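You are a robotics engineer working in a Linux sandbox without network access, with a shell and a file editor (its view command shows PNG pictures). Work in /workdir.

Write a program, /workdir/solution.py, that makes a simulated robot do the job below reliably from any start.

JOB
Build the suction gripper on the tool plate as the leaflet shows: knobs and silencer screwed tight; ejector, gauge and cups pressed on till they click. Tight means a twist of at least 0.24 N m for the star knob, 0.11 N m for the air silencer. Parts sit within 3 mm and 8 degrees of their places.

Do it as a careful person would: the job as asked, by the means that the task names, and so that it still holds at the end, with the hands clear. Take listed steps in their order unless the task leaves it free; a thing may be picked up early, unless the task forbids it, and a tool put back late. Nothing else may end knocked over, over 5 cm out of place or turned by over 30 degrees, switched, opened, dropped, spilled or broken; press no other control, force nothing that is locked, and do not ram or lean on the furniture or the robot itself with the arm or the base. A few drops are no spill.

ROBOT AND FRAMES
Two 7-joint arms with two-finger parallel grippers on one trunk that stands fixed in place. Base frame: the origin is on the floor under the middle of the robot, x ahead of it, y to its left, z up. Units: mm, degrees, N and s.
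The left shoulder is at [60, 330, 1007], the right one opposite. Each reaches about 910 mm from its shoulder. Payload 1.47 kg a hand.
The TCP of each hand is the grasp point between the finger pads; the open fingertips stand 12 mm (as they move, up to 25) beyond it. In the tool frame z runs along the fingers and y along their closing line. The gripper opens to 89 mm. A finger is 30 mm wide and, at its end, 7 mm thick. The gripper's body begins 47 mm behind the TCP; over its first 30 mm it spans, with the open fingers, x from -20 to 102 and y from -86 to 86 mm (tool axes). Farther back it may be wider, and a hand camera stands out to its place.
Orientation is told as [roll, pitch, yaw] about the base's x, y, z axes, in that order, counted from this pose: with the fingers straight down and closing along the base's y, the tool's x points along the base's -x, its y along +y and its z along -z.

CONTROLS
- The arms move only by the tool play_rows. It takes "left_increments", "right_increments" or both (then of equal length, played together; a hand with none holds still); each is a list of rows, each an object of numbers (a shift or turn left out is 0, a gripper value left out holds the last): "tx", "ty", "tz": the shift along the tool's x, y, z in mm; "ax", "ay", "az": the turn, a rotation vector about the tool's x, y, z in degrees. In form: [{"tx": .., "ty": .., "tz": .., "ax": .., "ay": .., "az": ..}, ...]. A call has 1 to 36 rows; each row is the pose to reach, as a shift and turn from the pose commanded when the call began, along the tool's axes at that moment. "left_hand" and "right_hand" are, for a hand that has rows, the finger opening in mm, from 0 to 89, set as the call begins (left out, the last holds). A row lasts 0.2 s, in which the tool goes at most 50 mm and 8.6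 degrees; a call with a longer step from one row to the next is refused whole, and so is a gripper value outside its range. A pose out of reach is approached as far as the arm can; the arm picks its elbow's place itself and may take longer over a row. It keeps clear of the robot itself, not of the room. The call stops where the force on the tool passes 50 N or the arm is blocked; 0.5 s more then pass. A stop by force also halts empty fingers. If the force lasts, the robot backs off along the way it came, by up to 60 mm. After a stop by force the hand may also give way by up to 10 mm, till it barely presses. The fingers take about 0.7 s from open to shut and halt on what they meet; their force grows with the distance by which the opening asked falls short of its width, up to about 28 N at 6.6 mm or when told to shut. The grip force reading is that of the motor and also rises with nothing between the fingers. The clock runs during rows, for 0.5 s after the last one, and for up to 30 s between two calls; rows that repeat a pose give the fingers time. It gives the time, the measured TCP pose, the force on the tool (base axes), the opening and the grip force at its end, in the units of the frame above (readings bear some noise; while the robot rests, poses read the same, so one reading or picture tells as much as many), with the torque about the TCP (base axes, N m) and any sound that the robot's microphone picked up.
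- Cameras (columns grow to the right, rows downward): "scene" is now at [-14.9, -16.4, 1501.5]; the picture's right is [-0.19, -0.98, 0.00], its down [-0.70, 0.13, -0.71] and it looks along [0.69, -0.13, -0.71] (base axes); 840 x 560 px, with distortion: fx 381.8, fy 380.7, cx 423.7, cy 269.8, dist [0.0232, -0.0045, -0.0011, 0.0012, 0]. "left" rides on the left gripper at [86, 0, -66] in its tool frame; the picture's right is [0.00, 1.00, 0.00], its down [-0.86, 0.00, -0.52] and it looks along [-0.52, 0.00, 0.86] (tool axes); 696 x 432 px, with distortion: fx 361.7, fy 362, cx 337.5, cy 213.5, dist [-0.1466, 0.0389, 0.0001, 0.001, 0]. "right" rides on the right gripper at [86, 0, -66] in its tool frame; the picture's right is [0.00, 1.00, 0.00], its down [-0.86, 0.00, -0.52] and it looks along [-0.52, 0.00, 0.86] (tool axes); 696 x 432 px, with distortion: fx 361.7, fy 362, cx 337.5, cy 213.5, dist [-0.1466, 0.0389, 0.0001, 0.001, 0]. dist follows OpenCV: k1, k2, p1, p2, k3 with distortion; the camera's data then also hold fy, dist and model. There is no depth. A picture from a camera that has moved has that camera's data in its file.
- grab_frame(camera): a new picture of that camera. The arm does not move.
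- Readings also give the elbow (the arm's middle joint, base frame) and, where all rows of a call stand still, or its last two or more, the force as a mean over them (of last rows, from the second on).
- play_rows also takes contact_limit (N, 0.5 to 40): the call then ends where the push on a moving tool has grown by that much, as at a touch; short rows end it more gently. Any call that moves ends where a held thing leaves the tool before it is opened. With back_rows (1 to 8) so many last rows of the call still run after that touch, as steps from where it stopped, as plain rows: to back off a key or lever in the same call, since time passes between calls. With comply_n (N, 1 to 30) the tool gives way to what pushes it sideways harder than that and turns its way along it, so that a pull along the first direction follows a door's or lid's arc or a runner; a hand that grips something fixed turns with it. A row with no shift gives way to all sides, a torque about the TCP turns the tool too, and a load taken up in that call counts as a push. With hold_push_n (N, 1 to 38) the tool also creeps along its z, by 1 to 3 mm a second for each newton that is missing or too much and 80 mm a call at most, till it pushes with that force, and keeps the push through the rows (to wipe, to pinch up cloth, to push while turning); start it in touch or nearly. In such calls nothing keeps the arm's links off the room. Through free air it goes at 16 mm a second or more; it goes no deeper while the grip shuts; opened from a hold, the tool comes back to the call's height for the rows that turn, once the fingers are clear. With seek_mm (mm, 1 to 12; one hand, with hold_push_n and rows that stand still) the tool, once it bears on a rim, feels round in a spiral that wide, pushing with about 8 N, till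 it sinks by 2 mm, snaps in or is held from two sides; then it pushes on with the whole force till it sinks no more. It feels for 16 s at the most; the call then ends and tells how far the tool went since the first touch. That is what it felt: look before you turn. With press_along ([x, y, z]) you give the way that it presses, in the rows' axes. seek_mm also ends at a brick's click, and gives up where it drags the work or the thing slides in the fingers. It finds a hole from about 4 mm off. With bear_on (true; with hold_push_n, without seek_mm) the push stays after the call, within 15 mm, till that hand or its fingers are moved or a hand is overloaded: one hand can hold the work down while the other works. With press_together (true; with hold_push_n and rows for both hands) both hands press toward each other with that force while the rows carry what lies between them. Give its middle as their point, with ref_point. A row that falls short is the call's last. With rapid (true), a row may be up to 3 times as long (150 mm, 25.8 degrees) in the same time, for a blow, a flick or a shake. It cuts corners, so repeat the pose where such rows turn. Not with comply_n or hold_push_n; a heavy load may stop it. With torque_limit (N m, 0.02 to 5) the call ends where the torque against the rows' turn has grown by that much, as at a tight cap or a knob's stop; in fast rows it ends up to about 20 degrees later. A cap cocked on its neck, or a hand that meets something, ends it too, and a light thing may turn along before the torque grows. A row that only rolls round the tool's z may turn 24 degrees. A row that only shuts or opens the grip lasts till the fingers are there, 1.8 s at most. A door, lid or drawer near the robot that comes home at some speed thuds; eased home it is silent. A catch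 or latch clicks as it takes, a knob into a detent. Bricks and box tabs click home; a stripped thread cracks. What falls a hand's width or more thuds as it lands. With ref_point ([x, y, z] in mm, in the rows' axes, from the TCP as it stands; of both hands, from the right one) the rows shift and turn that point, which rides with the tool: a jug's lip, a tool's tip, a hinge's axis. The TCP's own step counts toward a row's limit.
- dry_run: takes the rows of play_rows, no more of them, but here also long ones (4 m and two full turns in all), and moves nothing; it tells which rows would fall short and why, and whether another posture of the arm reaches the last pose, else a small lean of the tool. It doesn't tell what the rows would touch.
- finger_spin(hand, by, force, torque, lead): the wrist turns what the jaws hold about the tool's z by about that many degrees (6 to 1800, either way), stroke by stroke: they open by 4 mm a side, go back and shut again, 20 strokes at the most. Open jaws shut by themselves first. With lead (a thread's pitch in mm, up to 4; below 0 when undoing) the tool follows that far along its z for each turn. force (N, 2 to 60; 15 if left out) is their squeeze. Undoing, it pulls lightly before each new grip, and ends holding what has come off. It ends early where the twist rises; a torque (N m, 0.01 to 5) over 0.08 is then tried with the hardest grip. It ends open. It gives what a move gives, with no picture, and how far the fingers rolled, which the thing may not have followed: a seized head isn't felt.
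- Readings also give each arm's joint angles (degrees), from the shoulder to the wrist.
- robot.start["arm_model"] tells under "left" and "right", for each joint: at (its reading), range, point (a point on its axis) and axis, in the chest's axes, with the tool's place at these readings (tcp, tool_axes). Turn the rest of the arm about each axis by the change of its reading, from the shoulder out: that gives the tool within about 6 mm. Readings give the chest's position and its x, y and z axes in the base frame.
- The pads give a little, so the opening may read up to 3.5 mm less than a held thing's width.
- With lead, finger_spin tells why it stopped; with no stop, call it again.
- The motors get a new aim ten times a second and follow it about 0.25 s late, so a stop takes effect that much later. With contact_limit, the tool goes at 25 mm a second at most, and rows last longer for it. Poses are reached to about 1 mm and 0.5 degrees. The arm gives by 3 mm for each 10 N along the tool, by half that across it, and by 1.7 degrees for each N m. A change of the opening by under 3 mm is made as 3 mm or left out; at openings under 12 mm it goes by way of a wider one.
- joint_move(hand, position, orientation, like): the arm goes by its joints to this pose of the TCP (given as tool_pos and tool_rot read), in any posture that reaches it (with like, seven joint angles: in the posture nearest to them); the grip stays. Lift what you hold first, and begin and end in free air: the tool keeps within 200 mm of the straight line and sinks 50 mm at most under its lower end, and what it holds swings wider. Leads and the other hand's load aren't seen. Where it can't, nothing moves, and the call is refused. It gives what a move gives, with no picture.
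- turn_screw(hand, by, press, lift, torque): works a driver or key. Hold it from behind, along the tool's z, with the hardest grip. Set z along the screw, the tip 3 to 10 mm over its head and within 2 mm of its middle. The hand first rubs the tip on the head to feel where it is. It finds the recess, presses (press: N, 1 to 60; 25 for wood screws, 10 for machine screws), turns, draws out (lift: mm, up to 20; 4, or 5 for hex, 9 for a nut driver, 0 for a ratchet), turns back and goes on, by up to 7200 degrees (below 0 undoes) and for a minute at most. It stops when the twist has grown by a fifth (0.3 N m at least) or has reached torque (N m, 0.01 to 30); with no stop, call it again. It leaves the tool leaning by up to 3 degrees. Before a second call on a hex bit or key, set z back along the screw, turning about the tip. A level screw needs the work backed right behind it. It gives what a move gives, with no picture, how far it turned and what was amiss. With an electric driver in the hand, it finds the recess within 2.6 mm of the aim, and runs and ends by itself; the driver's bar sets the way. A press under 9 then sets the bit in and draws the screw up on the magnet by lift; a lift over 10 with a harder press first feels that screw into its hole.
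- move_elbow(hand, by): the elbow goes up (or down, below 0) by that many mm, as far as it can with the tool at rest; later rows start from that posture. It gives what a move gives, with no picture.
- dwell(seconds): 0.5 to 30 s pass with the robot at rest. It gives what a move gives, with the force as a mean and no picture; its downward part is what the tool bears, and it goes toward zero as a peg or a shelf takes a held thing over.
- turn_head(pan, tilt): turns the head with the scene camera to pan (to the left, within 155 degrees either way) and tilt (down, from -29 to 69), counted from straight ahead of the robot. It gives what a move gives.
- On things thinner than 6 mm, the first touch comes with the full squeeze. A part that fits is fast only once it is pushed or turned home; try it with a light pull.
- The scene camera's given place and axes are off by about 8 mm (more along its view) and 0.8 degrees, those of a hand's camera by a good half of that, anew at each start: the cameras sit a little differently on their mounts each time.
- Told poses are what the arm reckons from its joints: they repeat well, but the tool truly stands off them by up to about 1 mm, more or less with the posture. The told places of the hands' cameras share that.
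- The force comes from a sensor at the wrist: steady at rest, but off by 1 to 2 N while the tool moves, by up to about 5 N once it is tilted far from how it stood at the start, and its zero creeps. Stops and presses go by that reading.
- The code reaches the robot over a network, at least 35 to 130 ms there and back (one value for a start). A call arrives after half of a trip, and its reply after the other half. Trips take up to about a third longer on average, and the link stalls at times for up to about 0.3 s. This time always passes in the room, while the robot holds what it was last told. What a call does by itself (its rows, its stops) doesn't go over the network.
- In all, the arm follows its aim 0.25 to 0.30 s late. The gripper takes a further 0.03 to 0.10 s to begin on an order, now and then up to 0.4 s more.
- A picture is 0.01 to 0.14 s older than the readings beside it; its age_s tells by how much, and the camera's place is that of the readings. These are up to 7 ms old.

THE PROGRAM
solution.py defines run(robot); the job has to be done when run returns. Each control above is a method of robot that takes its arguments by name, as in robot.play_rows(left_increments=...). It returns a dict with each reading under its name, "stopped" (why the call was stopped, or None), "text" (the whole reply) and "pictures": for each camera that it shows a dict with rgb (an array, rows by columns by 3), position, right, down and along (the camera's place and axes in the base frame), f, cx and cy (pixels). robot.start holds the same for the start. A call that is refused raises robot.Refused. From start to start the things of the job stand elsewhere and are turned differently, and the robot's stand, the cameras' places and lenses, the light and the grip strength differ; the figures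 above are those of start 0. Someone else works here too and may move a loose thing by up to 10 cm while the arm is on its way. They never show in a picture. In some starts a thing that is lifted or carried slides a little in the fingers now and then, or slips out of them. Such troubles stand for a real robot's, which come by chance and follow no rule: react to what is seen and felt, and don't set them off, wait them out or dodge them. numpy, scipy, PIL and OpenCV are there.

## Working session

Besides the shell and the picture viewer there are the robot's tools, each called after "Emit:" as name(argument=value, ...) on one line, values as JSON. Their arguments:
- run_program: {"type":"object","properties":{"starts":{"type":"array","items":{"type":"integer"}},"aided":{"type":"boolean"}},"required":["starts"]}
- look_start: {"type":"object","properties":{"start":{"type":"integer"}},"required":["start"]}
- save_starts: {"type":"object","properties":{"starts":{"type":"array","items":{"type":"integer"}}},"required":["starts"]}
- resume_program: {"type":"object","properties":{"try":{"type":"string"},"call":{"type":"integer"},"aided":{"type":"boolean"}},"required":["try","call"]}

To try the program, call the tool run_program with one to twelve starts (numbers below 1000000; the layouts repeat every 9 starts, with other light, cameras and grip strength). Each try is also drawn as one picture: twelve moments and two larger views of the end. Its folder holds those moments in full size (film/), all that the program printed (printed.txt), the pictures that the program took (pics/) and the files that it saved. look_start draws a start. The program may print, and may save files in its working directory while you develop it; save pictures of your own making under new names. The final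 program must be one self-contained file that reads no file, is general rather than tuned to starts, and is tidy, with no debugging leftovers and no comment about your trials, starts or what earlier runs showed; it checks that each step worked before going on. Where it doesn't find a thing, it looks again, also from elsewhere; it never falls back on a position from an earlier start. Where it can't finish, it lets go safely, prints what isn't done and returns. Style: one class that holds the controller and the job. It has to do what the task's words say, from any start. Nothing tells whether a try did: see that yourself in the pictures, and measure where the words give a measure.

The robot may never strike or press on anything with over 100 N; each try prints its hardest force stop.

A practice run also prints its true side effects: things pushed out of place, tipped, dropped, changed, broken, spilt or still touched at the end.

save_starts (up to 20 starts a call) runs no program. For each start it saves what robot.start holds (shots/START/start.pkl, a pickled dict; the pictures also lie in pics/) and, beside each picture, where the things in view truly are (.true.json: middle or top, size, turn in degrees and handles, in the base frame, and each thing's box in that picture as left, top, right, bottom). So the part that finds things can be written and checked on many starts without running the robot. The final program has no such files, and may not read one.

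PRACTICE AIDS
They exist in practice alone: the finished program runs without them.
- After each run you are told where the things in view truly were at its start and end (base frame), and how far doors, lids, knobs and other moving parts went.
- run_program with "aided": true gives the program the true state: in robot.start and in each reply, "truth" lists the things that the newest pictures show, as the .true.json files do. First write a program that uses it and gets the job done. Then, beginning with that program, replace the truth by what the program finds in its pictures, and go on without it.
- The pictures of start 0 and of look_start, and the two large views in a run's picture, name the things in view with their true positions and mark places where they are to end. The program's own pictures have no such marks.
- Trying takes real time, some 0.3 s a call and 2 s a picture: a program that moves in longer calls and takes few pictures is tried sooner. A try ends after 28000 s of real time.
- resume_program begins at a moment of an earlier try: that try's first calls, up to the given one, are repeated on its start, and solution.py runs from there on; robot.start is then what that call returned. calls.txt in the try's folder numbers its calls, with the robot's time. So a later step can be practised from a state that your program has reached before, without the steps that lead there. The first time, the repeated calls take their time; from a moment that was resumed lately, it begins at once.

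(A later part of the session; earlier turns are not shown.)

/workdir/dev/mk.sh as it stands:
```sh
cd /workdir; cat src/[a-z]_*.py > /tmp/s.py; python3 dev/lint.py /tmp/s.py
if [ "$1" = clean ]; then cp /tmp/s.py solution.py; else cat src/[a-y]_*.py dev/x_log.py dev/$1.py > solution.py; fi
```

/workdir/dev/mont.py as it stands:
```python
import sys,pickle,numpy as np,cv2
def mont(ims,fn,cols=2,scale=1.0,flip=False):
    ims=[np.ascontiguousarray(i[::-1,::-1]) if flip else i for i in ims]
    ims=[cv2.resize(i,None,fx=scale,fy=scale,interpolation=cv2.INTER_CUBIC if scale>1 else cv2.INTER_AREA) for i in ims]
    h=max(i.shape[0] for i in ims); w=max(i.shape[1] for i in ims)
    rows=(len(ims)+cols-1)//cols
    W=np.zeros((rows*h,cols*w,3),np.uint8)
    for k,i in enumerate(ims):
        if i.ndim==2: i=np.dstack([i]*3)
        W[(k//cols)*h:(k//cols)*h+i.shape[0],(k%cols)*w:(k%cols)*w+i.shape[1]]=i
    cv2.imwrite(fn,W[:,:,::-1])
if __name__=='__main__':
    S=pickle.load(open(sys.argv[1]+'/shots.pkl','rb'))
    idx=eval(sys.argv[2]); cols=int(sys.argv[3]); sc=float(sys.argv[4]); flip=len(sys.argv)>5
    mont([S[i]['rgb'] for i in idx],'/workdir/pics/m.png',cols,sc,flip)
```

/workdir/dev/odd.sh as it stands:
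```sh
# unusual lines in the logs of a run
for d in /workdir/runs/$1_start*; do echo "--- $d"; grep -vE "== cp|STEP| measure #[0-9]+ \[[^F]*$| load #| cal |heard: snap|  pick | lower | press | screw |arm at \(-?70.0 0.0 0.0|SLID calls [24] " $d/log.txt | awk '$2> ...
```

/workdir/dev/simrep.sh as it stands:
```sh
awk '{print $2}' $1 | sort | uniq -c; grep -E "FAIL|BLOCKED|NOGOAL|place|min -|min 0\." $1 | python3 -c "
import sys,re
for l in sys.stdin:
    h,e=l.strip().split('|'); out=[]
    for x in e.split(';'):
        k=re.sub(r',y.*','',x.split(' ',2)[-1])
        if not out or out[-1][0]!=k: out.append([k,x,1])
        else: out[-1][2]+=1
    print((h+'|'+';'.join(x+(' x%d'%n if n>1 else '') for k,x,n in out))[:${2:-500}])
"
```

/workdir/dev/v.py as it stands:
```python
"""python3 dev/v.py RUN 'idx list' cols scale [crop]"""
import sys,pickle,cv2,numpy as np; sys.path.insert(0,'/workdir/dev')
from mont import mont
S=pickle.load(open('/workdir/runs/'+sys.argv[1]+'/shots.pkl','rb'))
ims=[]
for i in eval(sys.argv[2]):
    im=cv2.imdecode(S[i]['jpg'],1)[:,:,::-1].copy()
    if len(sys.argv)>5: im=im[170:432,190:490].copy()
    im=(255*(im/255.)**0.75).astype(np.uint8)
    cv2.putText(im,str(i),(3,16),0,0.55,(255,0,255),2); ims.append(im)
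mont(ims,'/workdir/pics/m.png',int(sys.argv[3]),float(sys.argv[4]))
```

```bash
cd /workdir; cut -c1-240 runs/053_start126/log.txt; cut -c1-300 /tmp/simd.txt | head -4; cat /tmp/simd.err
```

```text
  81   116 reach 513
  82   116    route: tried 2 dry 1 strain 1.7 0.1s [  6  53  22  66  26  52 -87] -> [-33  53  40 104  20 -32 -47] 
  84   123 [-20.    0.   29.6]
  84   123   SHIFT gauge (809.3 389.0 739.8 y-110 t0) left hd 0 tilt 60 room 56.1  #0
  94   135    grasp True gap 35.3
  94   135    set down (539.2 189.8 739.8 y-110 t0)
  95   135    route: tried 15 dry 1 strain 4.6 1.6s [-31  66  37  98  11 -37 -44] -> [ 85  59 -54 155   9 -54  56] L
  99   150      felt after 22.4 of 32.0 F [-2.5 -1.4  0.7]
 100   151      felt after 0.7 of 10.0 F [-2.1 -1.4  1. ]
 103   153    route: tried 2 dry 1 strain 0.5 0.1s [ 88  54 -60 157   5 -51  56] -> [ 46 -16 -36 153 -36   9  26] 
 106   159   notice #2 1.3s +gauge[541 188] missing {}
 106   159 [('arm', '(748.8 244.9 739.8 y177 t0)'), ('arm', '(672.9 123.2 739.8 y30 t0)'), ('gauge', '(541.0 188.4 739.8 y-116 t0)')]
1184 ok min 7.0 8s | 1 MOVED arm(663,85) t0; 1 drag room 16.0
1212 ok min 2.5 3s | 1 MOVED arm(705,62) t0; 1 drag room 2.5
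1241 ok min 3.6 12s | 2 MOVED arm(831,133) t0; 2 drag room 10.8
1283 ok min -1.3 2s | 2 MOVED arm(911,255) t0; 2 drag room -1.3; 2 shift gauge(843,282,y-179) hd20 room -1.2 ->(540,150)
```

```bash
cd /workdir; sh dev/mk.sh full
```

```text
unused globals ['PIN_TOP', '_', 'lobe', 'skeleton']
```

Emit:
run_program(starts=[131,132,133,134,135,136,137,138,139,140,141,142])

```text
start 131: the program ran to its end; ended at 1622 s after 909 calls; force stops 0; side effects: none; picture: runs/054_start131/film.png
truly, at the start (base frame, mm): cup arm middle [674.0, 141.0, 778.0], turned 17.0 degrees; guide bush middle [585.0, -191.0, 748.0], turned 103.0 degrees; coil spring middle [563.0, -114.0, 753.0], turned 82.0 degrees; guide bush middle [573.0, -273.0, 748.0], turned 56.0 degrees; coil spring middle [743.0, -263.0, 753.0], turned 54.0 degrees; cup arm middle [681.0, 245.0, 778.0], turned -4.0 degrees; guide bush middle [530.0, -284.0, 748.0], turned 58.0 degrees; coil spring middle [629.0, -267.0, 753.0], turned 100.0 degrees; guide bush middle [571.0, -378.0, 748.0], turned 96.0 degrees; coil spring middle [631.0, -429.0, 753.0], turned 93.0 degrees; star knob middle [544.0, 335.0, 751.0], turned 95.0 degrees; suction cup middle [712.0, -161.0, 760.0], turned 108.0 degrees; suction cup middle [690.0, -347.0, 760.0], turned 93.0 degrees; star knob middle [576.0, 396.0, 751.0], turned 74.0 degrees; suction cup middle [817.0, -121.0, 760.0], turned 107.0 degrees; suction cup middle [765.0, -359.0, 760.0], turned 61.0 degrees
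truly, at the end (base frame, mm): cup arm middle [780.0, -20.0, 823.0], turned -90.0 degrees; guide bush middle [641.0, -116.0, 814.0], turned 114.0 degrees; coil spring middle [781.0, -116.0, 835.0], turned 72.0 degrees; guide bush middle [780.0, 78.0, 814.0], turned 76.0 degrees; coil spring middle [641.0, -116.0, 835.0], turned 55.0 degrees; cup arm middle [640.0, -19.0, 823.0], turned -90.0 degrees; guide bush middle [781.0, -116.0, 814.0], turned 67.0 degrees; coil spring middle [640.0, 78.0, 835.0], turned 120.0 degrees; guide bush middle [640.0, 78.0, 814.0], turned 146.0 degrees; coil spring middle [779.0, 78.0, 835.0], turned 134.0 degrees; star knob middle [780.0, -20.0, 812.0], turned 78.0 degrees; suction cup middle [640.0, -116.0, 868.0], turned 68.0 degrees; suction cup middle [779.0, 77.0, 868.0], turned 123.0 degrees; star knob middle [640.0, -20.0, 812.0], turned 48.0 degrees; suction cup middle [781.0, -117.0, 868.0], turned 97.0 degrees; suction cup middle [640.0, 78.0, 868.0], turned 100.0 degrees
The suction gripper is built.

start 132: the program ran to its end; ended at 1608 s after 945 calls; force stops 0; side effects: none; picture: runs/054_start132/film.png
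truly, at the start (base frame, mm): cup arm middle [638.0, 132.0, 778.0], turned -10.0 degrees; guide bush middle [599.0, -77.0, 748.0], turned 63.0 degrees; coil spring middle [531.0, -65.0, 753.0], turned 50.0 degrees; guide bush middle [653.0, -142.0, 748.0], turned 79.0 degrees; coil spring middle [549.0, -166.0, 753.0], turned 88.0 degrees; cup arm middle [731.0, 219.0, 778.0], turned 1.0 degrees; guide bush middle [584.0, -204.0, 748.0], turned 116.0 degrees; coil spring middle [702.0, -203.0, 753.0], turned 84.0 degrees; guide bush middle [539.0, -372.0, 748.0], turned 72.0 degrees; coil spring middle [555.0, -278.0, 753.0], turned 118.0 degrees; star knob middle [533.0, 295.0, 751.0], turned 118.0 degrees; suction cup middle [714.0, -147.0, 760.0], turned 103.0 degrees; suction cup middle [701.0, -258.0, 760.0], turned 90.0 degrees; star knob middle [717.0, 285.0, 751.0], turned 77.0 degrees; suction cup middle [804.0, -240.0, 760.0], turned 107.0 degrees; suction cup middle [743.0, -343.0, 760.0], turned 70.0 degrees
truly, at the end (base frame, mm): cup arm middle [780.0, -20.0, 823.0], turned -90.0 degrees; guide bush middle [640.0, 77.0, 814.0], turned 103.0 degrees; coil spring middle [779.0, 77.0, 835.0], turned 50.0 degrees; guide bush middle [641.0, -117.0, 814.0], turned -1.0 degrees; coil spring middle [780.0, -117.0, 835.0], turned 79.0 degrees; cup arm middle [640.0, -20.0, 823.0], turned -90.0 degrees; guide bush middle [780.0, -116.0, 814.0], turned 106.0 degrees; coil spring middle [640.0, -117.0, 835.0], turned 115.0 degrees; guide bush middle [779.0, 78.0, 814.0], turned 112.0 degrees; coil spring middle [640.0, 77.0, 835.0], turned 137.0 degrees; star knob middle [640.0, -20.0, 812.0], turned 100.0 degrees; suction cup middle [779.0, 77.0, 868.0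], turned 123.0 degrees; suction cup middle [640.0, 77.0, 868.0], turned 120.0 degrees; star knob middle [780.0, -20.0, 812.0], turned 56.0 degrees; suction cup middle [780.0, -117.0, 868.0], turned 118.0 degrees; suction cup middle [640.0, -117.0, 868.0], turned 90.0 degrees
The suction gripper is built.

start 133: the program ran to its end; ended at 1633 s after 959 calls; force stops 0; side effects: none; picture: runs/054_start133/film.png
truly, at the start (base frame, mm): cup arm middle [719.0, 122.0, 778.0], turned 18.0 degrees; guide bush middle [638.0, -168.0, 748.0], turned 74.0 degrees; coil spring middle [725.0, -136.0, 753.0], turned 92.0 degrees; guide bush middle [570.0, -157.0, 748.0], turned 74.0 degrees; coil spring middle [602.0, -255.0, 753.0], turned 76.0 degrees; cup arm middle [696.0, 241.0, 778.0], turned 2.0 degrees; guide bush middle [525.0, -281.0, 748.0], turned 100.0 degrees; coil spring middle [575.0, -205.0, 753.0], turned 118.0 degrees; guide bush middle [561.0, -352.0, 748.0], turned 80.0 degrees; coil spring middle [568.0, -310.0, 753.0], turned 59.0 degrees; star knob middle [598.0, 329.0, 751.0], turned 74.0 degrees; suction cup middle [705.0, -203.0, 760.0], turned 91.0 degrees; suction cup middle [687.0, -273.0, 760.0], turned 80.0 degrees; star knob middle [584.0, 390.0, 751.0], turned 106.0 degrees; suction cup middle [773.0, -221.0, 760.0], turned 92.0 degrees; suction cup middle [701.0, -368.0, 760.0], turned 116.0 degrees
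truly, at the end (base frame, mm): cup arm middle [780.0, -20.0, 823.0], turned -90.0 degrees; guide bush middle [640.0, -117.0, 814.0], turned 55.0 degrees; coil spring middle [640.0, -116.0, 835.0], turned 52.0 degrees; guide bush middle [780.0, -117.0, 814.0], turned 53.0 degrees; coil spring middle [639.0, 77.0, 835.0], turned 87.0 degrees; cup arm middle [640.0, -20.0, 823.0], turned -90.0 degrees; guide bush middle [779.0, 77.0, 814.0], turned 120.0 degrees; coil spring middle [781.0, -116.0, 835.0], turned 128.0 degrees; guide bush middle [640.0, 77.0, 814.0], turned 110.0 degrees; coil spring middle [779.0, 78.0, 835.0], turned 89.0 degrees; star knob middle [640.0, -20.0, 812.0], turned 47.0 degrees; suction cup middle [640.0, -117.0, 868.0], turned 91.0 degrees; suction cup middle [640.0, 77.0, 868.0], turned 109.0 degrees; star knob middle [780.0, -20.0, 812.0], turned 80.0 degrees; suction cup middle [779.0, 77.0, 868.0], turned 111.0 degrees; suction cup middle [781.0, -117.0, 868.0], turned 136.0 degrees
The suction gripper is built.

start 134: the program ran to its end; ended at 1681 s after 985 calls; force stops 0; side effects: none; picture: runs/054_start134/film.png
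truly, at the start (base frame, mm): cup arm middle [686.0, 136.0, 778.0], turned 16.0 degrees; guide bush middle [543.0, -136.0, 748.0], turned 80.0 degrees; coil spring middle [643.0, -145.0, 753.0], turned 80.0 degrees; guide bush middle [558.0, -273.0, 748.0], turned 108.0 degrees; coil spring middle [522.0, -223.0, 753.0], turned 57.0 degrees; cup arm middle [701.0, 243.0, 778.0], turned 2.0 degrees; guide bush middle [520.0, -269.0, 748.0], turned 82.0 degrees; coil spring middle [648.0, -326.0, 753.0], turned 86.0 degrees; guide bush middle [686.0, -364.0, 748.0], turned 101.0 degrees; coil spring middle [564.0, -337.0, 753.0], turned 75.0 degrees; star knob middle [525.0, 259.0, 751.0], turned 69.0 degrees; suction cup middle [744.0, -144.0, 760.0], turned 82.0 degrees; suction cup middle [584.0, -196.0, 760.0], turned 78.0 degrees; star knob middle [580.0, 396.0, 751.0], turned 84.0 degrees; suction cup middle [690.0, -251.0, 760.0], turned 108.0 degrees; suction cup middle [785.0, -309.0, 760.0], turned 56.0 degrees
truly, at the end (base frame, mm): cup arm middle [780.0, -19.0, 823.0], turned -90.0 degrees; guide bush middle [781.0, 77.0, 814.0], turned 90.0 degrees; coil spring middle [640.0, -117.0, 835.0], turned 21.0 degrees; guide bush middle [780.0, -116.0, 814.0], turned 119.0 degrees; coil spring middle [780.0, -116.0, 835.0], turned 57.0 degrees; cup arm middle [640.0, -20.0, 823.0], turned -90.0 degrees; guide bush middle [640.0, 77.0, 814.0], turned 112.0 degrees; coil spring middle [640.0, 77.0, 835.0], turned 40.0 degrees; guide bush middle [640.0, -117.0, 814.0], turned 140.0 degrees; coil spring middle [781.0, 77.0, 835.0], turned 104.0 degrees; star knob middle [640.0, -20.0, 812.0], turned 47.0 degrees; suction cup middle [640.0, 77.0, 868.0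], turned 100.0 degrees; suction cup middle [640.0, -117.0, 868.0], turned 88.0 degrees; star knob middle [780.0, -20.0, 812.0], turned 50.0 degrees; suction cup middle [779.0, -116.0, 868.0], turned 119.0 degrees; suction cup middle [781.0, 78.0, 868.0], turned 86.0 degrees
The suction gripper is built.

start 135: the program ran to its end; ended at 1556 s after 910 calls; force stops 0; side effects: none; picture: runs/054_start135/film.png
truly, at the start (base frame, mm): cup arm middle [673.0, 124.0, 778.0], turned 30.0 degrees; guide bush middle [611.0, -167.0, 748.0], turned 86.0 degrees; coil spring middle [611.0, -103.0, 753.0], turned 106.0 degrees; guide bush middle [550.0, -178.0, 748.0], turned 103.0 degrees; coil spring middle [530.0, -226.0, 753.0], turned 95.0 degrees; cup arm middle [750.0, 246.0, 778.0], turned -3.0 degrees; guide bush middle [530.0, -300.0, 748.0], turned 67.0 degrees; coil spring middle [656.0, -265.0, 753.0], turned 64.0 degrees; guide bush middle [550.0, -356.0, 748.0], turned 119.0 degrees; coil spring middle [749.0, -297.0, 753.0], turned 80.0 degrees; star knob middle [532.0, 306.0, 751.0], turned 61.0 degrees; suction cup middle [739.0, -249.0, 760.0], turned 88.0 degrees; suction cup middle [587.0, -254.0, 760.0], turned 85.0 degrees; star knob middle [544.0, 389.0, 751.0], turned 120.0 degrees; suction cup middle [700.0, -155.0, 760.0], turned 114.0 degrees; suction cup middle [719.0, -365.0, 760.0], turned 117.0 degrees
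truly, at the end (base frame, mm): cup arm middle [780.0, -20.0, 823.0], turned -90.0 degrees; guide bush middle [641.0, -117.0, 814.0], turned 57.0 degrees; coil spring middle [640.0, 78.0, 835.0], turned 117.0 degrees; guide bush middle [640.0, 77.0, 814.0], turned 152.0 degrees; coil spring middle [779.0, 78.0, 835.0], turned 125.0 degrees; cup arm middle [640.0, -20.0, 823.0], turned -90.0 degrees; guide bush middle [781.0, -117.0, 814.0], turned 87.0 degrees; coil spring middle [781.0, -116.0, 835.0], turned 65.0 degrees; guide bush middle [780.0, 78.0, 814.0], turned 149.0 degrees; coil spring middle [641.0, -117.0, 835.0], turned 30.0 degrees; star knob middle [640.0, -20.0, 812.0], turned 21.0 degrees; suction cup middle [640.0, 77.0, 868.0], turned 119.0 degrees; suction cup middle [779.0, 77.0, 868.0], turned 105.0 degrees; star knob middle [780.0, -20.0, 812.0], turned 80.0 degrees; suction cup middle [640.0, -117.0, 868.0], turned 64.0 degrees; suction cup middle [781.0, -117.0, 868.0], turned 139.0 degrees
The suction gripper is built.

start 136: the program ran to its end; ended at 1664 s after 955 calls; force stops 0; side effects: none; picture: runs/054_start136/film.png
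truly, at the start (base frame, mm): cup arm middle [674.0, 128.0, 778.0], turned -29.0 degrees; guide bush middle [638.0, -148.0, 748.0], turned 60.0 degrees; coil spring middle [638.0, -204.0, 753.0], turned 57.0 degrees; guide bush middle [525.0, -155.0, 748.0], turned 55.0 degrees; coil spring middle [629.0, -289.0, 753.0], turned 124.0 degrees; cup arm middle [791.0, 247.0, 778.0], turned -3.0 degrees; guide bush middle [555.0, -217.0, 748.0], turned 66.0 degrees; coil spring middle [582.0, -286.0, 753.0], turned 59.0 degrees; guide bush middle [672.0, -406.0, 748.0], turned 111.0 degrees; coil spring middle [649.0, -334.0, 753.0], turned 53.0 degrees; star knob middle [578.0, 243.0, 751.0], turned 89.0 degrees; suction cup middle [717.0, -162.0, 760.0], turned 63.0 degrees; suction cup middle [735.0, -250.0, 760.0], turned 101.0 degrees; star knob middle [568.0, 319.0, 751.0], turned 109.0 degrees; suction cup middle [800.0, -220.0, 760.0], turned 90.0 degrees; suction cup middle [734.0, -356.0, 760.0], turned 100.0 degrees
truly, at the end (base frame, mm): cup arm middle [780.0, -20.0, 823.0], turned -90.0 degrees; guide bush middle [640.0, -117.0, 814.0], turned 1.0 degrees; coil spring middle [780.0, 78.0, 835.0], turned 67.0 degrees; guide bush middle [780.0, 78.0, 814.0], turned 65.0 degrees; coil spring middle [780.0, -117.0, 835.0], turned 156.0 degrees; cup arm middle [640.0, -20.0, 823.0], turned -90.0 degrees; guide bush middle [780.0, -117.0, 814.0], turned 63.0 degrees; coil spring middle [641.0, -117.0, 835.0], turned 68.0 degrees; guide bush middle [640.0, 77.0, 814.0], turned 162.0 degrees; coil spring middle [640.0, 77.0, 835.0], turned 72.0 degrees; star knob middle [780.0, -20.0, 812.0], turned 79.0 degrees; suction cup middle [640.0, -117.0, 868.0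], turned 23.0 degrees; suction cup middle [640.0, 77.0, 868.0], turned 131.0 degrees; star knob middle [640.0, -20.0, 812.0], turned 75.0 degrees; suction cup middle [780.0, 77.0, 868.0], turned 110.0 degrees; suction cup middle [780.0, -117.0, 868.0], turned 120.0 degrees
Trouble: a part slipped out of the fingers.
The suction gripper is built.

start 137: the program ran to its end; ended at 1541 s after 909 calls; force stops 0; side effects: none; picture: runs/054_start137/film.png
truly, at the start (base frame, mm): cup arm middle [671.0, 156.0, 778.0], turned 14.0 degrees; guide bush middle [527.0, -222.0, 748.0], turned 58.0 degrees; coil spring middle [693.0, -228.0, 753.0], turned 82.0 degrees; guide bush middle [694.0, -169.0, 748.0], turned 74.0 degrees; coil spring middle [623.0, -261.0, 753.0], turned 111.0 degrees; cup arm middle [666.0, 237.0, 778.0], turned 2.0 degrees; guide bush middle [571.0, -281.0, 748.0], turned 111.0 degrees; coil spring middle [522.0, -304.0, 753.0], turned 69.0 degrees; guide bush middle [578.0, -388.0, 748.0], turned 58.0 degrees; coil spring middle [753.0, -376.0, 753.0], turned 102.0 degrees; star knob middle [626.0, 320.0, 751.0], turned 74.0 degrees; suction cup middle [591.0, -127.0, 760.0], turned 127.0 degrees; suction cup middle [730.0, -290.0, 760.0], turned 100.0 degrees; star knob middle [542.0, 355.0, 751.0], turned 79.0 degrees; suction cup middle [780.0, -210.0, 760.0], turned 112.0 degrees; suction cup middle [824.0, -325.0, 760.0], turned 72.0 degrees
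truly, at the end (base frame, mm): cup arm middle [780.0, -20.0, 823.0], turned -90.0 degrees; guide bush middle [779.0, 77.0, 814.0], turned 78.0 degrees; coil spring middle [779.0, 78.0, 835.0], turned 103.0 degrees; guide bush middle [640.0, -117.0, 814.0], turned 34.0 degrees; coil spring middle [639.0, 78.0, 835.0], turned 132.0 degrees; cup arm middle [640.0, -20.0, 823.0], turned -90.0 degrees; guide bush middle [639.0, 77.0, 814.0], turned 132.0 degrees; coil spring middle [780.0, -117.0, 835.0], turned 100.0 degrees; guide bush middle [780.0, -117.0, 814.0], turned 79.0 degrees; coil spring middle [641.0, -117.0, 835.0], turned 123.0 degrees; star knob middle [640.0, -20.0, 812.0], turned 48.0 degrees; suction cup middle [639.0, 77.0, 868.0], turned 147.0 degrees; suction cup middle [781.0, -117.0, 868.0], turned 120.0 degrees; star knob middle [780.0, -20.0, 812.0], turned 59.0 degrees; suction cup middle [641.0, -117.0, 868.0], turned 73.0 degrees; suction cup middle [779.0, 77.0, 868.0], turned 102.0 degrees
The suction gripper is built.

start 138: the program ran to its end; ended at 1612 s after 948 calls; force stops 0; side effects: none; picture: runs/054_start138/film.png
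truly, at the start (base frame, mm): cup arm middle [702.0, 125.0, 778.0], turned 12.0 degrees; guide bush middle [535.0, -188.0, 748.0], turned 98.0 degrees; coil spring middle [676.0, -184.0, 753.0], turned 75.0 degrees; guide bush middle [588.0, -189.0, 748.0], turned 64.0 degrees; coil spring middle [532.0, -236.0, 753.0], turned 113.0 degrees; cup arm middle [736.0, 249.0, 778.0], turned 9.0 degrees; guide bush middle [513.0, -282.0, 748.0], turned 71.0 degrees; coil spring middle [564.0, -301.0, 753.0], turned 117.0 degrees; guide bush middle [678.0, -453.0, 748.0], turned 68.0 degrees; coil spring middle [519.0, -382.0, 753.0], turned 54.0 degrees; star knob middle [544.0, 235.0, 751.0], turned 56.0 degrees; suction cup middle [735.0, -236.0, 760.0], turned 92.0 degrees; suction cup middle [704.0, -334.0, 760.0], turned 87.0 degrees; star knob middle [564.0, 421.0, 751.0], turned 114.0 degrees; suction cup middle [738.0, -155.0, 760.0], turned 64.0 degrees; suction cup middle [787.0, -345.0, 760.0], turned 97.0 degrees
truly, at the end (base frame, mm): cup arm middle [780.0, -20.0, 823.0], turned -90.0 degrees; guide bush middle [641.0, -117.0, 814.0], turned 109.0 degrees; coil spring middle [641.0, -116.0, 835.0], turned 55.0 degrees; guide bush middle [640.0, 78.0, 814.0], turned 94.0 degrees; coil spring middle [780.0, 78.0, 835.0], turned 134.0 degrees; cup arm middle [640.0, -20.0, 823.0], turned -90.0 degrees; guide bush middle [780.0, -116.0, 814.0], turned 81.0 degrees; coil spring middle [780.0, -116.0, 835.0], turned 137.0 degrees; guide bush middle [781.0, 77.0, 814.0], turned 107.0 degrees; coil spring middle [640.0, 77.0, 835.0], turned 95.0 degrees; star knob middle [640.0, -20.0, 812.0], turned 46.0 degrees; suction cup middle [639.0, 77.0, 868.0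], turned 122.0 degrees; suction cup middle [780.0, 77.0, 868.0], turned 117.0 degrees; star knob middle [780.0, -20.0, 812.0], turned 83.0 degrees; suction cup middle [640.0, -117.0, 868.0], turned -70.0 degrees; suction cup middle [780.0, -117.0, 868.0], turned 121.0 degrees
Trouble: a part slipped out of the fingers.
The suction gripper is built.

start 139: the program ran to its end; ended at 1648 s after 946 calls; force stops 0; side effects: none; picture: runs/054_start139/film.png
truly, at the start (base frame, mm): cup arm middle [732.0, 144.0, 778.0], turned -4.0 degrees; guide bush middle [625.0, -95.0, 748.0], turned 120.0 degrees; coil spring middle [621.0, -211.0, 753.0], turned 121.0 degrees; guide bush middle [593.0, -146.0, 748.0], turned 100.0 degrees; coil spring middle [555.0, -143.0, 753.0], turned 67.0 degrees; cup arm middle [828.0, 246.0, 778.0], turned 5.0 degrees; guide bush middle [512.0, -328.0, 748.0], turned 95.0 degrees; coil spring middle [648.0, -318.0, 753.0], turned 74.0 degrees; guide bush middle [597.0, -285.0, 748.0], turned 106.0 degrees; coil spring middle [599.0, -352.0, 753.0], turned 65.0 degrees; star knob middle [594.0, 269.0, 751.0], turned 121.0 degrees; suction cup middle [698.0, -154.0, 760.0], turned 94.0 degrees; suction cup middle [697.0, -255.0, 760.0], turned 80.0 degrees; star knob middle [521.0, 332.0, 751.0], turned 87.0 degrees; suction cup middle [786.0, -200.0, 760.0], turned 91.0 degrees; suction cup middle [740.0, -358.0, 760.0], turned 77.0 degrees
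truly, at the end (base frame, mm): cup arm middle [780.0, -19.0, 823.0], turned -90.0 degrees; guide bush middle [780.0, -116.0, 814.0], turned 90.0 degrees; coil spring middle [640.0, 77.0, 835.0], turned 140.0 degrees; guide bush middle [639.0, -117.0, 814.0], turned 124.0 degrees; coil spring middle [781.0, 78.0, 835.0], turned 77.0 degrees; cup arm middle [640.0, -20.0, 823.0], turned -90.0 degrees; guide bush middle [781.0, 78.0, 814.0], turned 124.0 degrees; coil spring middle [780.0, -116.0, 835.0], turned 94.0 degrees; guide bush middle [640.0, 77.0, 814.0], turned 145.0 degrees; coil spring middle [640.0, -117.0, 835.0], turned 85.0 degrees; star knob middle [780.0, -20.0, 812.0], turned 108.0 degrees; suction cup middle [640.0, -117.0, 868.0], turned 43.0 degrees; suction cup middle [780.0, -116.0, 868.0], turned 90.0 degrees; star knob middle [640.0, -20.0, 812.0], turned 48.0 degrees; suction cup middle [640.0, 77.0, 868.0], turned 71.0 degrees; suction cup middle [780.0, 78.0, 868.0], turned 108.0 degrees
The suction gripper is built.

start 140: the program ran to its end; ended at 1914 s after 1102 calls; force stops 0; side effects: none; picture: runs/054_start140/film.png
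truly, at the start (base frame, mm): cup arm middle [674.0, 141.0, 778.0], turned 17.0 degrees; guide bush middle [585.0, -191.0, 748.0], turned 103.0 degrees; coil spring middle [563.0, -114.0, 753.0], turned 82.0 degrees; guide bush middle [573.0, -273.0, 748.0], turned 56.0 degrees; coil spring middle [743.0, -263.0, 753.0], turned 54.0 degrees; cup arm middle [681.0, 245.0, 778.0], turned -4.0 degrees; guide bush middle [530.0, -284.0, 748.0], turned 58.0 degrees; coil spring middle [629.0, -267.0, 753.0], turned 100.0 degrees; guide bush middle [571.0, -378.0, 748.0], turned 96.0 degrees; coil spring middle [631.0, -429.0, 753.0], turned 93.0 degrees; star knob middle [544.0, 335.0, 751.0], turned 95.0 degrees; suction cup middle [712.0, -161.0, 760.0], turned 108.0 degrees; suction cup middle [690.0, -347.0, 760.0], turned 93.0 degrees; star knob middle [576.0, 396.0, 751.0], turned 74.0 degrees; suction cup middle [817.0, -121.0, 760.0], turned 107.0 degrees; suction cup middle [765.0, -359.0, 760.0], turned 61.0 degrees
truly, at the end (base frame, mm): cup arm middle [780.0, -20.0, 823.0], turned -90.0 degrees; guide bush middle [640.0, -117.0, 814.0], turned 113.0 degrees; coil spring middle [781.0, -117.0, 835.0], turned 93.0 degrees; guide bush middle [780.0, 77.0, 814.0], turned 76.0 degrees; coil spring middle [641.0, 78.0, 835.0], turned 64.0 degrees; cup arm middle [640.0, -20.0, 823.0], turned -90.0 degrees; guide bush middle [781.0, -117.0, 814.0], turned 47.0 degrees; coil spring middle [641.0, -116.0, 835.0], turned 22.0 degrees; guide bush middle [640.0, 77.0, 814.0], turned 146.0 degrees; coil spring middle [779.0, 77.0, 835.0], turned 133.0 degrees; star knob middle [780.0, -20.0, 812.0], turned 77.0 degrees; suction cup middle [640.0, -117.0, 868.0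], turned 112.0 degrees; suction cup middle [780.0, -117.0, 868.0], turned 113.0 degrees; star knob middle [640.0, -20.0, 812.0], turned 46.0 degrees; suction cup middle [780.0, 77.0, 868.0], turned 107.0 degrees; suction cup middle [640.0, 77.0, 868.0], turned 97.0 degrees
Trouble: a part slipped out of the fingers.
The suction gripper is built.

start 141: the program ran to its end; ended at 1662 s after 966 calls; force stops 0; side effects: none; picture: runs/054_start141/film.png
truly, at the start (base frame, mm): cup arm middle [638.0, 132.0, 778.0], turned -10.0 degrees; guide bush middle [599.0, -76.0, 748.0], turned 63.0 degrees; coil spring middle [531.0, -65.0, 753.0], turned 50.0 degrees; guide bush middle [653.0, -142.0, 748.0], turned 79.0 degrees; coil spring middle [549.0, -166.0, 753.0], turned 88.0 degrees; cup arm middle [731.0, 219.0, 778.0], turned 1.0 degrees; guide bush middle [584.0, -204.0, 748.0], turned 116.0 degrees; coil spring middle [702.0, -203.0, 753.0], turned 84.0 degrees; guide bush middle [539.0, -372.0, 748.0], turned 72.0 degrees; coil spring middle [555.0, -278.0, 753.0], turned 118.0 degrees; star knob middle [533.0, 296.0, 751.0], turned 118.0 degrees; suction cup middle [715.0, -147.0, 760.0], turned 103.0 degrees; suction cup middle [701.0, -258.0, 760.0], turned 90.0 degrees; star knob middle [716.0, 285.0, 751.0], turned 77.0 degrees; suction cup middle [804.0, -239.0, 760.0], turned 107.0 degrees; suction cup middle [743.0, -343.0, 760.0], turned 70.0 degrees
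truly, at the end (base frame, mm): cup arm middle [780.0, -20.0, 823.0], turned -90.0 degrees; guide bush middle [640.0, 77.0, 814.0], turned 104.0 degrees; coil spring middle [780.0, 77.0, 835.0], turned 50.0 degrees; guide bush middle [640.0, -117.0, 814.0], turned 0.0 degrees; coil spring middle [781.0, -117.0, 835.0], turned 79.0 degrees; cup arm middle [640.0, -20.0, 823.0], turned -90.0 degrees; guide bush middle [781.0, -117.0, 814.0], turned 106.0 degrees; coil spring middle [640.0, -117.0, 835.0], turned 115.0 degrees; guide bush middle [780.0, 77.0, 814.0], turned 102.0 degrees; coil spring middle [641.0, 78.0, 835.0], turned 137.0 degrees; star knob middle [640.0, -20.0, 812.0], turned 100.0 degrees; suction cup middle [780.0, 77.0, 868.0], turned 123.0 degrees; suction cup middle [640.0, 77.0, 868.0], turned 119.0 degrees; star knob middle [780.0, -20.0, 812.0], turned 52.0 degrees; suction cup middle [780.0, -117.0, 868.0], turned 118.0 degrees; suction cup middle [640.0, -117.0, 868.0], turned 91.0 degrees
The suction gripper is built.

start 142: the program ran to its end; ended at 1557 s after 901 calls; force stops 0; side effects: none; picture: runs/054_start142/film.png
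truly, at the start (base frame, mm): cup arm middle [719.0, 122.0, 778.0], turned 18.0 degrees; guide bush middle [638.0, -168.0, 748.0], turned 74.0 degrees; coil spring middle [725.0, -136.0, 753.0], turned 92.0 degrees; guide bush middle [570.0, -157.0, 748.0], turned 74.0 degrees; coil spring middle [602.0, -255.0, 753.0], turned 76.0 degrees; cup arm middle [696.0, 241.0, 778.0], turned 2.0 degrees; guide bush middle [525.0, -281.0, 748.0], turned 100.0 degrees; coil spring middle [575.0, -205.0, 753.0], turned 118.0 degrees; guide bush middle [561.0, -352.0, 748.0], turned 80.0 degrees; coil spring middle [568.0, -310.0, 753.0], turned 59.0 degrees; star knob middle [598.0, 329.0, 751.0], turned 74.0 degrees; suction cup middle [705.0, -203.0, 760.0], turned 91.0 degrees; suction cup middle [687.0, -273.0, 760.0], turned 80.0 degrees; star knob middle [584.0, 390.0, 751.0], turned 106.0 degrees; suction cup middle [773.0, -221.0, 760.0], turned 92.0 degrees; suction cup middle [701.0, -368.0, 760.0], turned 116.0 degrees
truly, at the end (base frame, mm): cup arm middle [780.0, -19.0, 823.0], turned -90.0 degrees; guide bush middle [640.0, -117.0, 814.0], turned 54.0 degrees; coil spring middle [640.0, -116.0, 835.0], turned 52.0 degrees; guide bush middle [780.0, -117.0, 814.0], turned 73.0 degrees; coil spring middle [781.0, 78.0, 835.0], turned 96.0 degrees; cup arm middle [640.0, -20.0, 823.0], turned -90.0 degrees; guide bush middle [781.0, 78.0, 814.0], turned 120.0 degrees; coil spring middle [640.0, 78.0, 835.0], turned 138.0 degrees; guide bush middle [640.0, 77.0, 814.0], turned 111.0 degrees; coil spring middle [780.0, -116.0, 835.0], turned 69.0 degrees; star knob middle [640.0, -20.0, 812.0], turned 45.0 degrees; suction cup middle [640.0, -117.0, 868.0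], turned 91.0 degrees; suction cup middle [640.0, 77.0, 868.0], turned 120.0 degrees; star knob middle [780.0, -20.0, 812.0], turned 77.0 degrees; suction cup middle [780.0, 78.0, 868.0], turned 111.0 degrees; suction cup middle [780.0, -116.0, 868.0], turned 136.0 degrees
The suction gripper is built.
```

```bash
cd /workdir; cat > dev/odd2.sh <<'E'
sh /workdir/dev/odd.sh $1 | grep -vE "route: tried|SWING.*by run|FAILED hd|SWING.*by work|felt after|grasp True|set down|SHIFT cup|is built|MISPRED|END real|^ +[0-9]{2} +[0-9]+ +notice|SWING" | cut -c1-${2:-170}
E
sh dev/odd2.sh 054; cd dev; sh simrep.sh /tmp/simd.txt 260 | grep -E "^ +[0-9]+ (ok|FAIL)$|FAIL|BLOCK|NOGOAL" | cut -c1-250 | head -30; grep -c drag /tmp/simd.txt; pgrep -af t83
```

```text
--- /workdir/runs/054_start131
--- /workdir/runs/054_start132
 832  1465   notice #89 0.0s -cup[ 463 -203] missing {}
--- /workdir/runs/054_start133
 172   284      SLID calls 8 rise 1.2
 703  1304   notice #70 0.2s +spring[ 625 -174] -spring[ 602 -256] missing {}
 704  1305   PICK FAILED None 25.6
--- /workdir/runs/054_start134
 719  1330    grasp False gap 25.9
 720  1331   PICK FAILED None 25.9
 724  1336   notice #70 0.2s +spring[ 726 -313] -spring[ 646 -326] missing {}
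--- /workdir/runs/054_start135
 435   852   notice #42 0.1s -silencer[896 302] missing {'silencer': 1}
 436   853   PICK FAILED None 33.5
 440   857   notice #43 0.2s +silencer[858 222] missing {}
--- /workdir/runs/054_start136
 601  1180    ! ['stopped in row 5 (right hand): the held thing left the tool; the commanded pose is now the measured one'] [ 585.6 -202.1  792.7] by travel travel
Trouble: a part slipped out of the fingers.
 607  1187   notice #56 0.4s +bush[ 556 -221] missing {}
--- /workdir/runs/054_start137
--- /workdir/runs/054_start138
  69    99    ! ['stopped in row 21 (right hand): the held thing left the tool; the commanded pose is now the measured one'] [ 552.1 -464.8  798. ] by travel travel
Trouble: a part slipped out of the fingers.
 896  1536   TIP cup (510.3 -524.1 761.3 y171 t87) right hd 81 tilt -24 room 403.1  #100
 913  1561   notice #102 0.7s +cup[ 514 -500] missing {}
--- /workdir/runs/054_start139
  49    75   SHIFT bush (625.3 -94.0 740.0 y0 t0) right hd 60 tilt 45 room 3.7 slant #16
--- /workdir/runs/054_start140
 726  1370    ! ['stopped in row 9 (right hand): the held thing left the tool; the commanded pose is now the measured one'] [ 626.3 -148.2  899.7] by travel travel
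Trouble: a part slipped out of the fingers.
 731  1376   notice #79 0.2s +spring[ 644 -180]t90 missing {}
 759  1416   SHIFT spring (657.9 -177.0 748.3 y-78 t90) right hd 12 tilt 70 room 12.2  #84
 785  1460   notice #86 0.1s +spring[ 539 -189]t90 missing {}
 788  1464   TIP spring (527.9 -181.9 748.3 y-121 t90) right hd -31 tilt -15 room 32.7  #87
 804  1489   notice #89 0.1s +spring[ 538 -189] missing {}
 807  1492   notice #90 0.1s -cup[ 712 -162] missing {'cup': 1}
 835  1531   notice #95 0.7s +cup[ 714 -218]t62 missing {}
 838  1537   notice #96 0.5s +cup[ 715 -220]t87 -cup[ 714 -218]t62 missing {}
1038  1826   notice #134 0.2s +cup[ 534 -230]t180 missing {}
1043  1834   notice #135 0.5s +cup[ 540 -232]t87 -cup[ 534 -230]t180 missing {}
1046  1839   TIP cup (540.1 -252.0 762.1 y-179 t87) right hd 91 tilt -24 room 15.7  #136
1062  1864   notice #138 0.6s +cup[ 539 -230] missing {}
--- /workdir/runs/054_start141
--- /workdir/runs/054_start142
      1 FAIL
    303 ok
2107 FAIL step 2 no arm was found that could be picked up min -5.5 2s | 2 MOVED arm(828,150) t0; 2 drag room -5.5 BLOCKED x4
31
```

View /workdir/runs/054_start140/film.png

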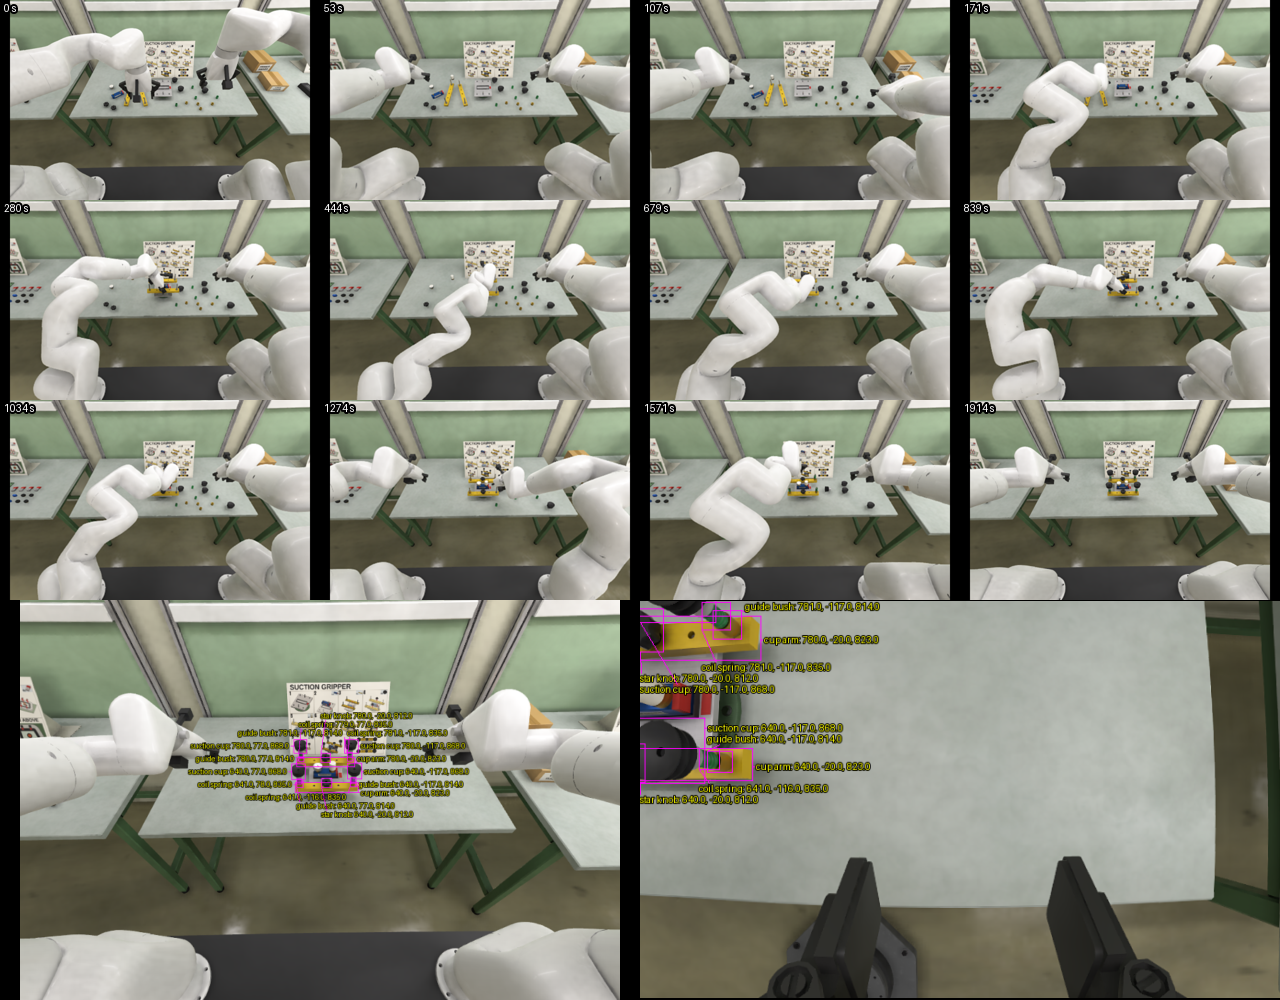

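```bash
cd /workdir; awk '$1>=715 && $1<=842' runs/054_start140/log.txt | cut -c1-190; python3 dev/v.py 054_start140 "[79,80,83,84,85,86,87,89,90]" 3 0.66
```

```text
 724  1367    load #78 [ 0.4 -0.5  0. ] bias 0.0 sup 0.97/40 gap 16.8 
 726  1370    ! ['stopped in row 9 (right hand): the held thing left the tool; the commanded pose is now the measured one'] [ 626.3 -148.2  899.7] by travel travel
 731  1376   notice #79 0.2s +spring[ 644 -180]t90 missing {}
 734  1379   pick spring (742.7 -263.7 740.3 y0 t0) right hd 10 tilt 40 room 11.3  #80
 745  1391    load #82 [ 0.4 -0.5  0. ] bias 0.0 sup 0.81/36 gap 16.4 
 748  1397    load #83 [ 0.1 -0.1  0. ] bias 0.0 sup 0.83/36 gap 16.4 
 748  1397    measure #83 [0.6 0.2 0. ] -0.1  hd 20
 754  1407      lower [ 0.7 -0.1  0.1] F [-0.5 -1.2  3.5] gap 16.4
 756  1409 == cp 14 real 1367 cpu 52
 756  1409 STEP 14 spring [-70. -97.  37.]
 757  1409    route: tried 25 dry 1 strain 4.5 2.5s [ 70  37 -36 104  26   8   2] -> [ 30  36 -15 138   4 -62   9] 
 759  1416   SHIFT spring (657.9 -177.0 748.3 y-78 t90) right hd 12 tilt 70 room 12.2  #84
 760  1416    route: tried 25 dry 1 strain 5.9 2.4s [ 32  36 -16 138   3 -62  10] -> [ 30  46 -15 134   4 -68  12] 
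 764  1425    SWING right [ 33   7 -18 148  -1 -45   3] [ -2 -14   0 137   3  26  -5] [ 600.  -182.9 1000.3] [ 559.9 -349.9 1010.3] None by travel
 765  1425    route: tried 25 dry 1 strain 5.9 1.8s [ -2 -14   0 137   3  26  -5] -> [ 40  49 -26 134   3 -67  21] 
 774  1441    grasp True gap 16.8
 774  1441    set down (551.2 -197.1 748.3 y-120 t90)
 775  1441    route: tried 2 dry 1 strain 1.8 0.1s [ 43  62 -28 127   8 -71  27] -> [116  87 -62 141  34   2  78] L
 778  1450      felt after 21.9 of 32.0 F [ 0.4 -0.6  0.7]
 779  1451      felt after 0.4 of 10.0 F [ 0.4 -0.6  0.6]
 782  1454    route: tried 2 dry 1 strain 0.7 0.1s [117  84 -65 143  32   2  76] -> [ 55 -18 -46 151 -44  12  32] 
 785  1460   notice #86 0.1s +spring[ 539 -189]t90 missing {}
 788  1464   TIP spring (527.9 -181.9 748.3 y-121 t90) right hd -31 tilt -15 room 32.7  #87
 795  1473    grasp True gap 16.8
 797  1479      felt after 2.9 of 20.0 F [ 0.2 -0.6  0.3]
 798  1480      felt after 0.5 of 10.0 F [ 0.3 -0.7  0.5]
 801  1483    route: tried 2 dry 1 strain 0.9 0.1s [123  96 -64 140  44  11  72] -> [ 58 -21 -48 152 -50  14  36] 
 804  1489   notice #89 0.1s +spring[ 538 -189] missing {}
 807  1492   notice #90 0.1s -cup[ 712 -162] missing {'cup': 1}
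 807  1492   pick spring (537.6 -189.5 740.3 y0 t0) right hd 20 tilt 40 room 57.4  #90
 808  1492    route: tried 9 dry 1 strain 1.7 0.5s [ 57  12 -53 149 -46 -24  38] -> [ 15  12  -4 153 -14 -25   7] 
 818  1508    load #92 [ 0.4 -0.3  0. ] bias 0.0 sup 0.95/37 gap 16.8 
 821  1512    load #93 [ 0.2 -0.1  0. ] bias 0.0 sup 0.82/38 gap 16.8 
 821  1512    measure #93 [ 0.2 -0.4  0. ] 0.1  hd 20
 827  1522      lower [ 0.7  0.5 -0.3] F [-0.4 -1.   3.8] gap 16.8
 829  1525 == cp 15 real 1492 cpu 61
 829  1525 STEP 15 cup [70. 97. 63.]
 835  1531   notice #95 0.7s +cup[ 714 -218]t62 missing {}
 838  1537   notice #96 0.5s +cup[ 715 -220]t87 -cup[ 714 -218]t62 missing {}
```

View /workdir/pics/m.png

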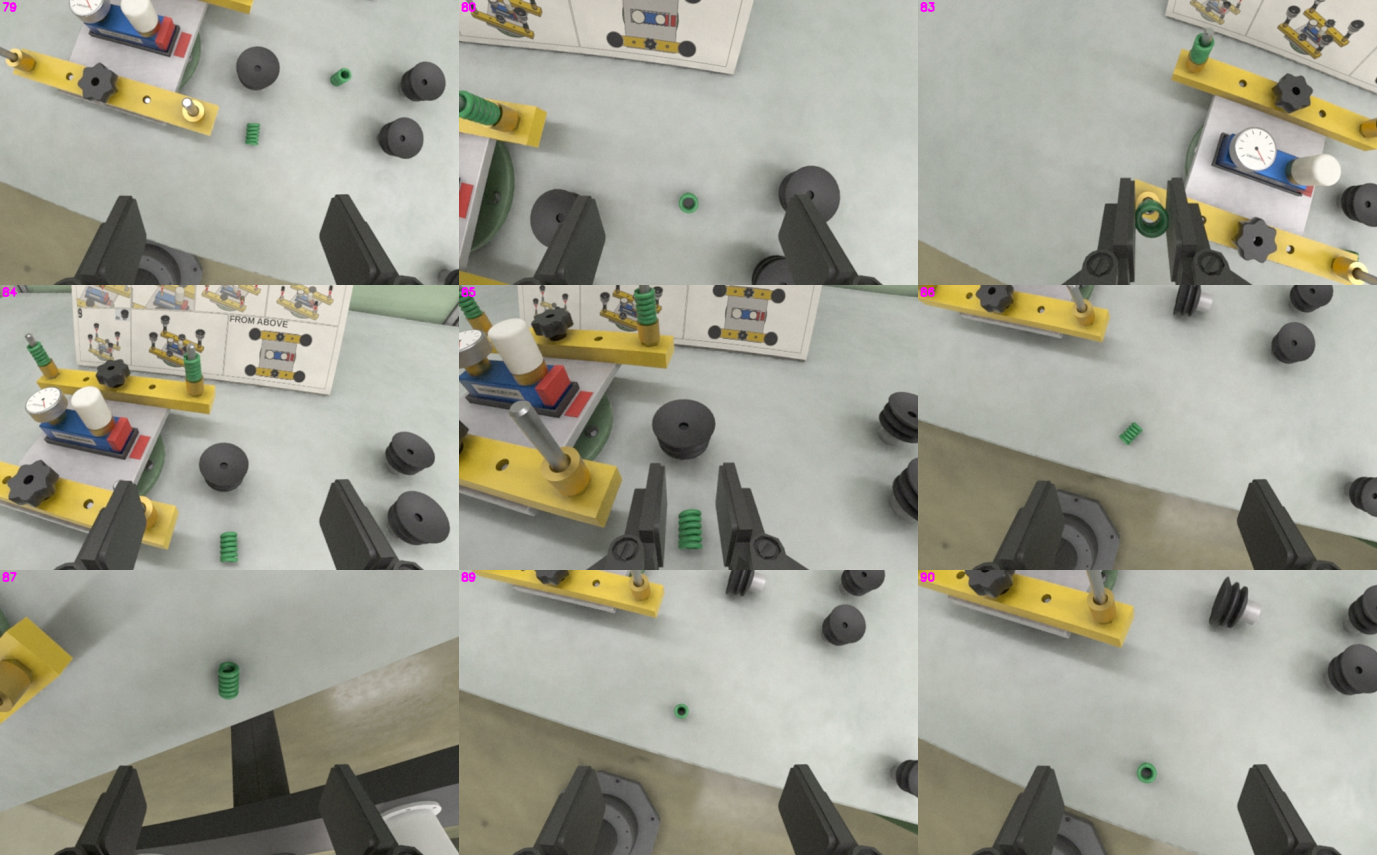

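```bash
cd /workdir; grep -ohE "heard: [a-z ,]+" runs/0[45]*/log.txt | sort | uniq -c; for d in runs/054*; do echo -n "$(grep -c 'heard: snap' $d/log.txt) "; grep -h " screw " $d/log.txt | awk '{m=0; for(i=NF-3;i<=NF;i++) if($i>m)m=$i; printf "%s:%.2f ",$4,m}'; echo; done
```

```text
    284 heard: snap
      1 heard: thud
      1 heard: thud, thud
6 28:0.73 28:0.63 14:0.36 
6 29:0.35 29:0.60 14:0.53 
6 28:0.65 28:0.62 14:0.38 
6 28:0.67 28:0.69 14:0.36 
6 28:0.74 28:0.56 14:0.48 
6 29:0.25 28:0.45 14:0.28 
6 28:0.40 28:0.75 14:0.47 
6 28:0.59 28:0.64 14:0.41 
6 29:0.42 28:0.70 14:0.43 
6 29:0.65 28:0.58 14:0.51 
6 29:0.62 28:0.66 14:0.37 
6 29:0.71 29:0.79 14:0.47 
```

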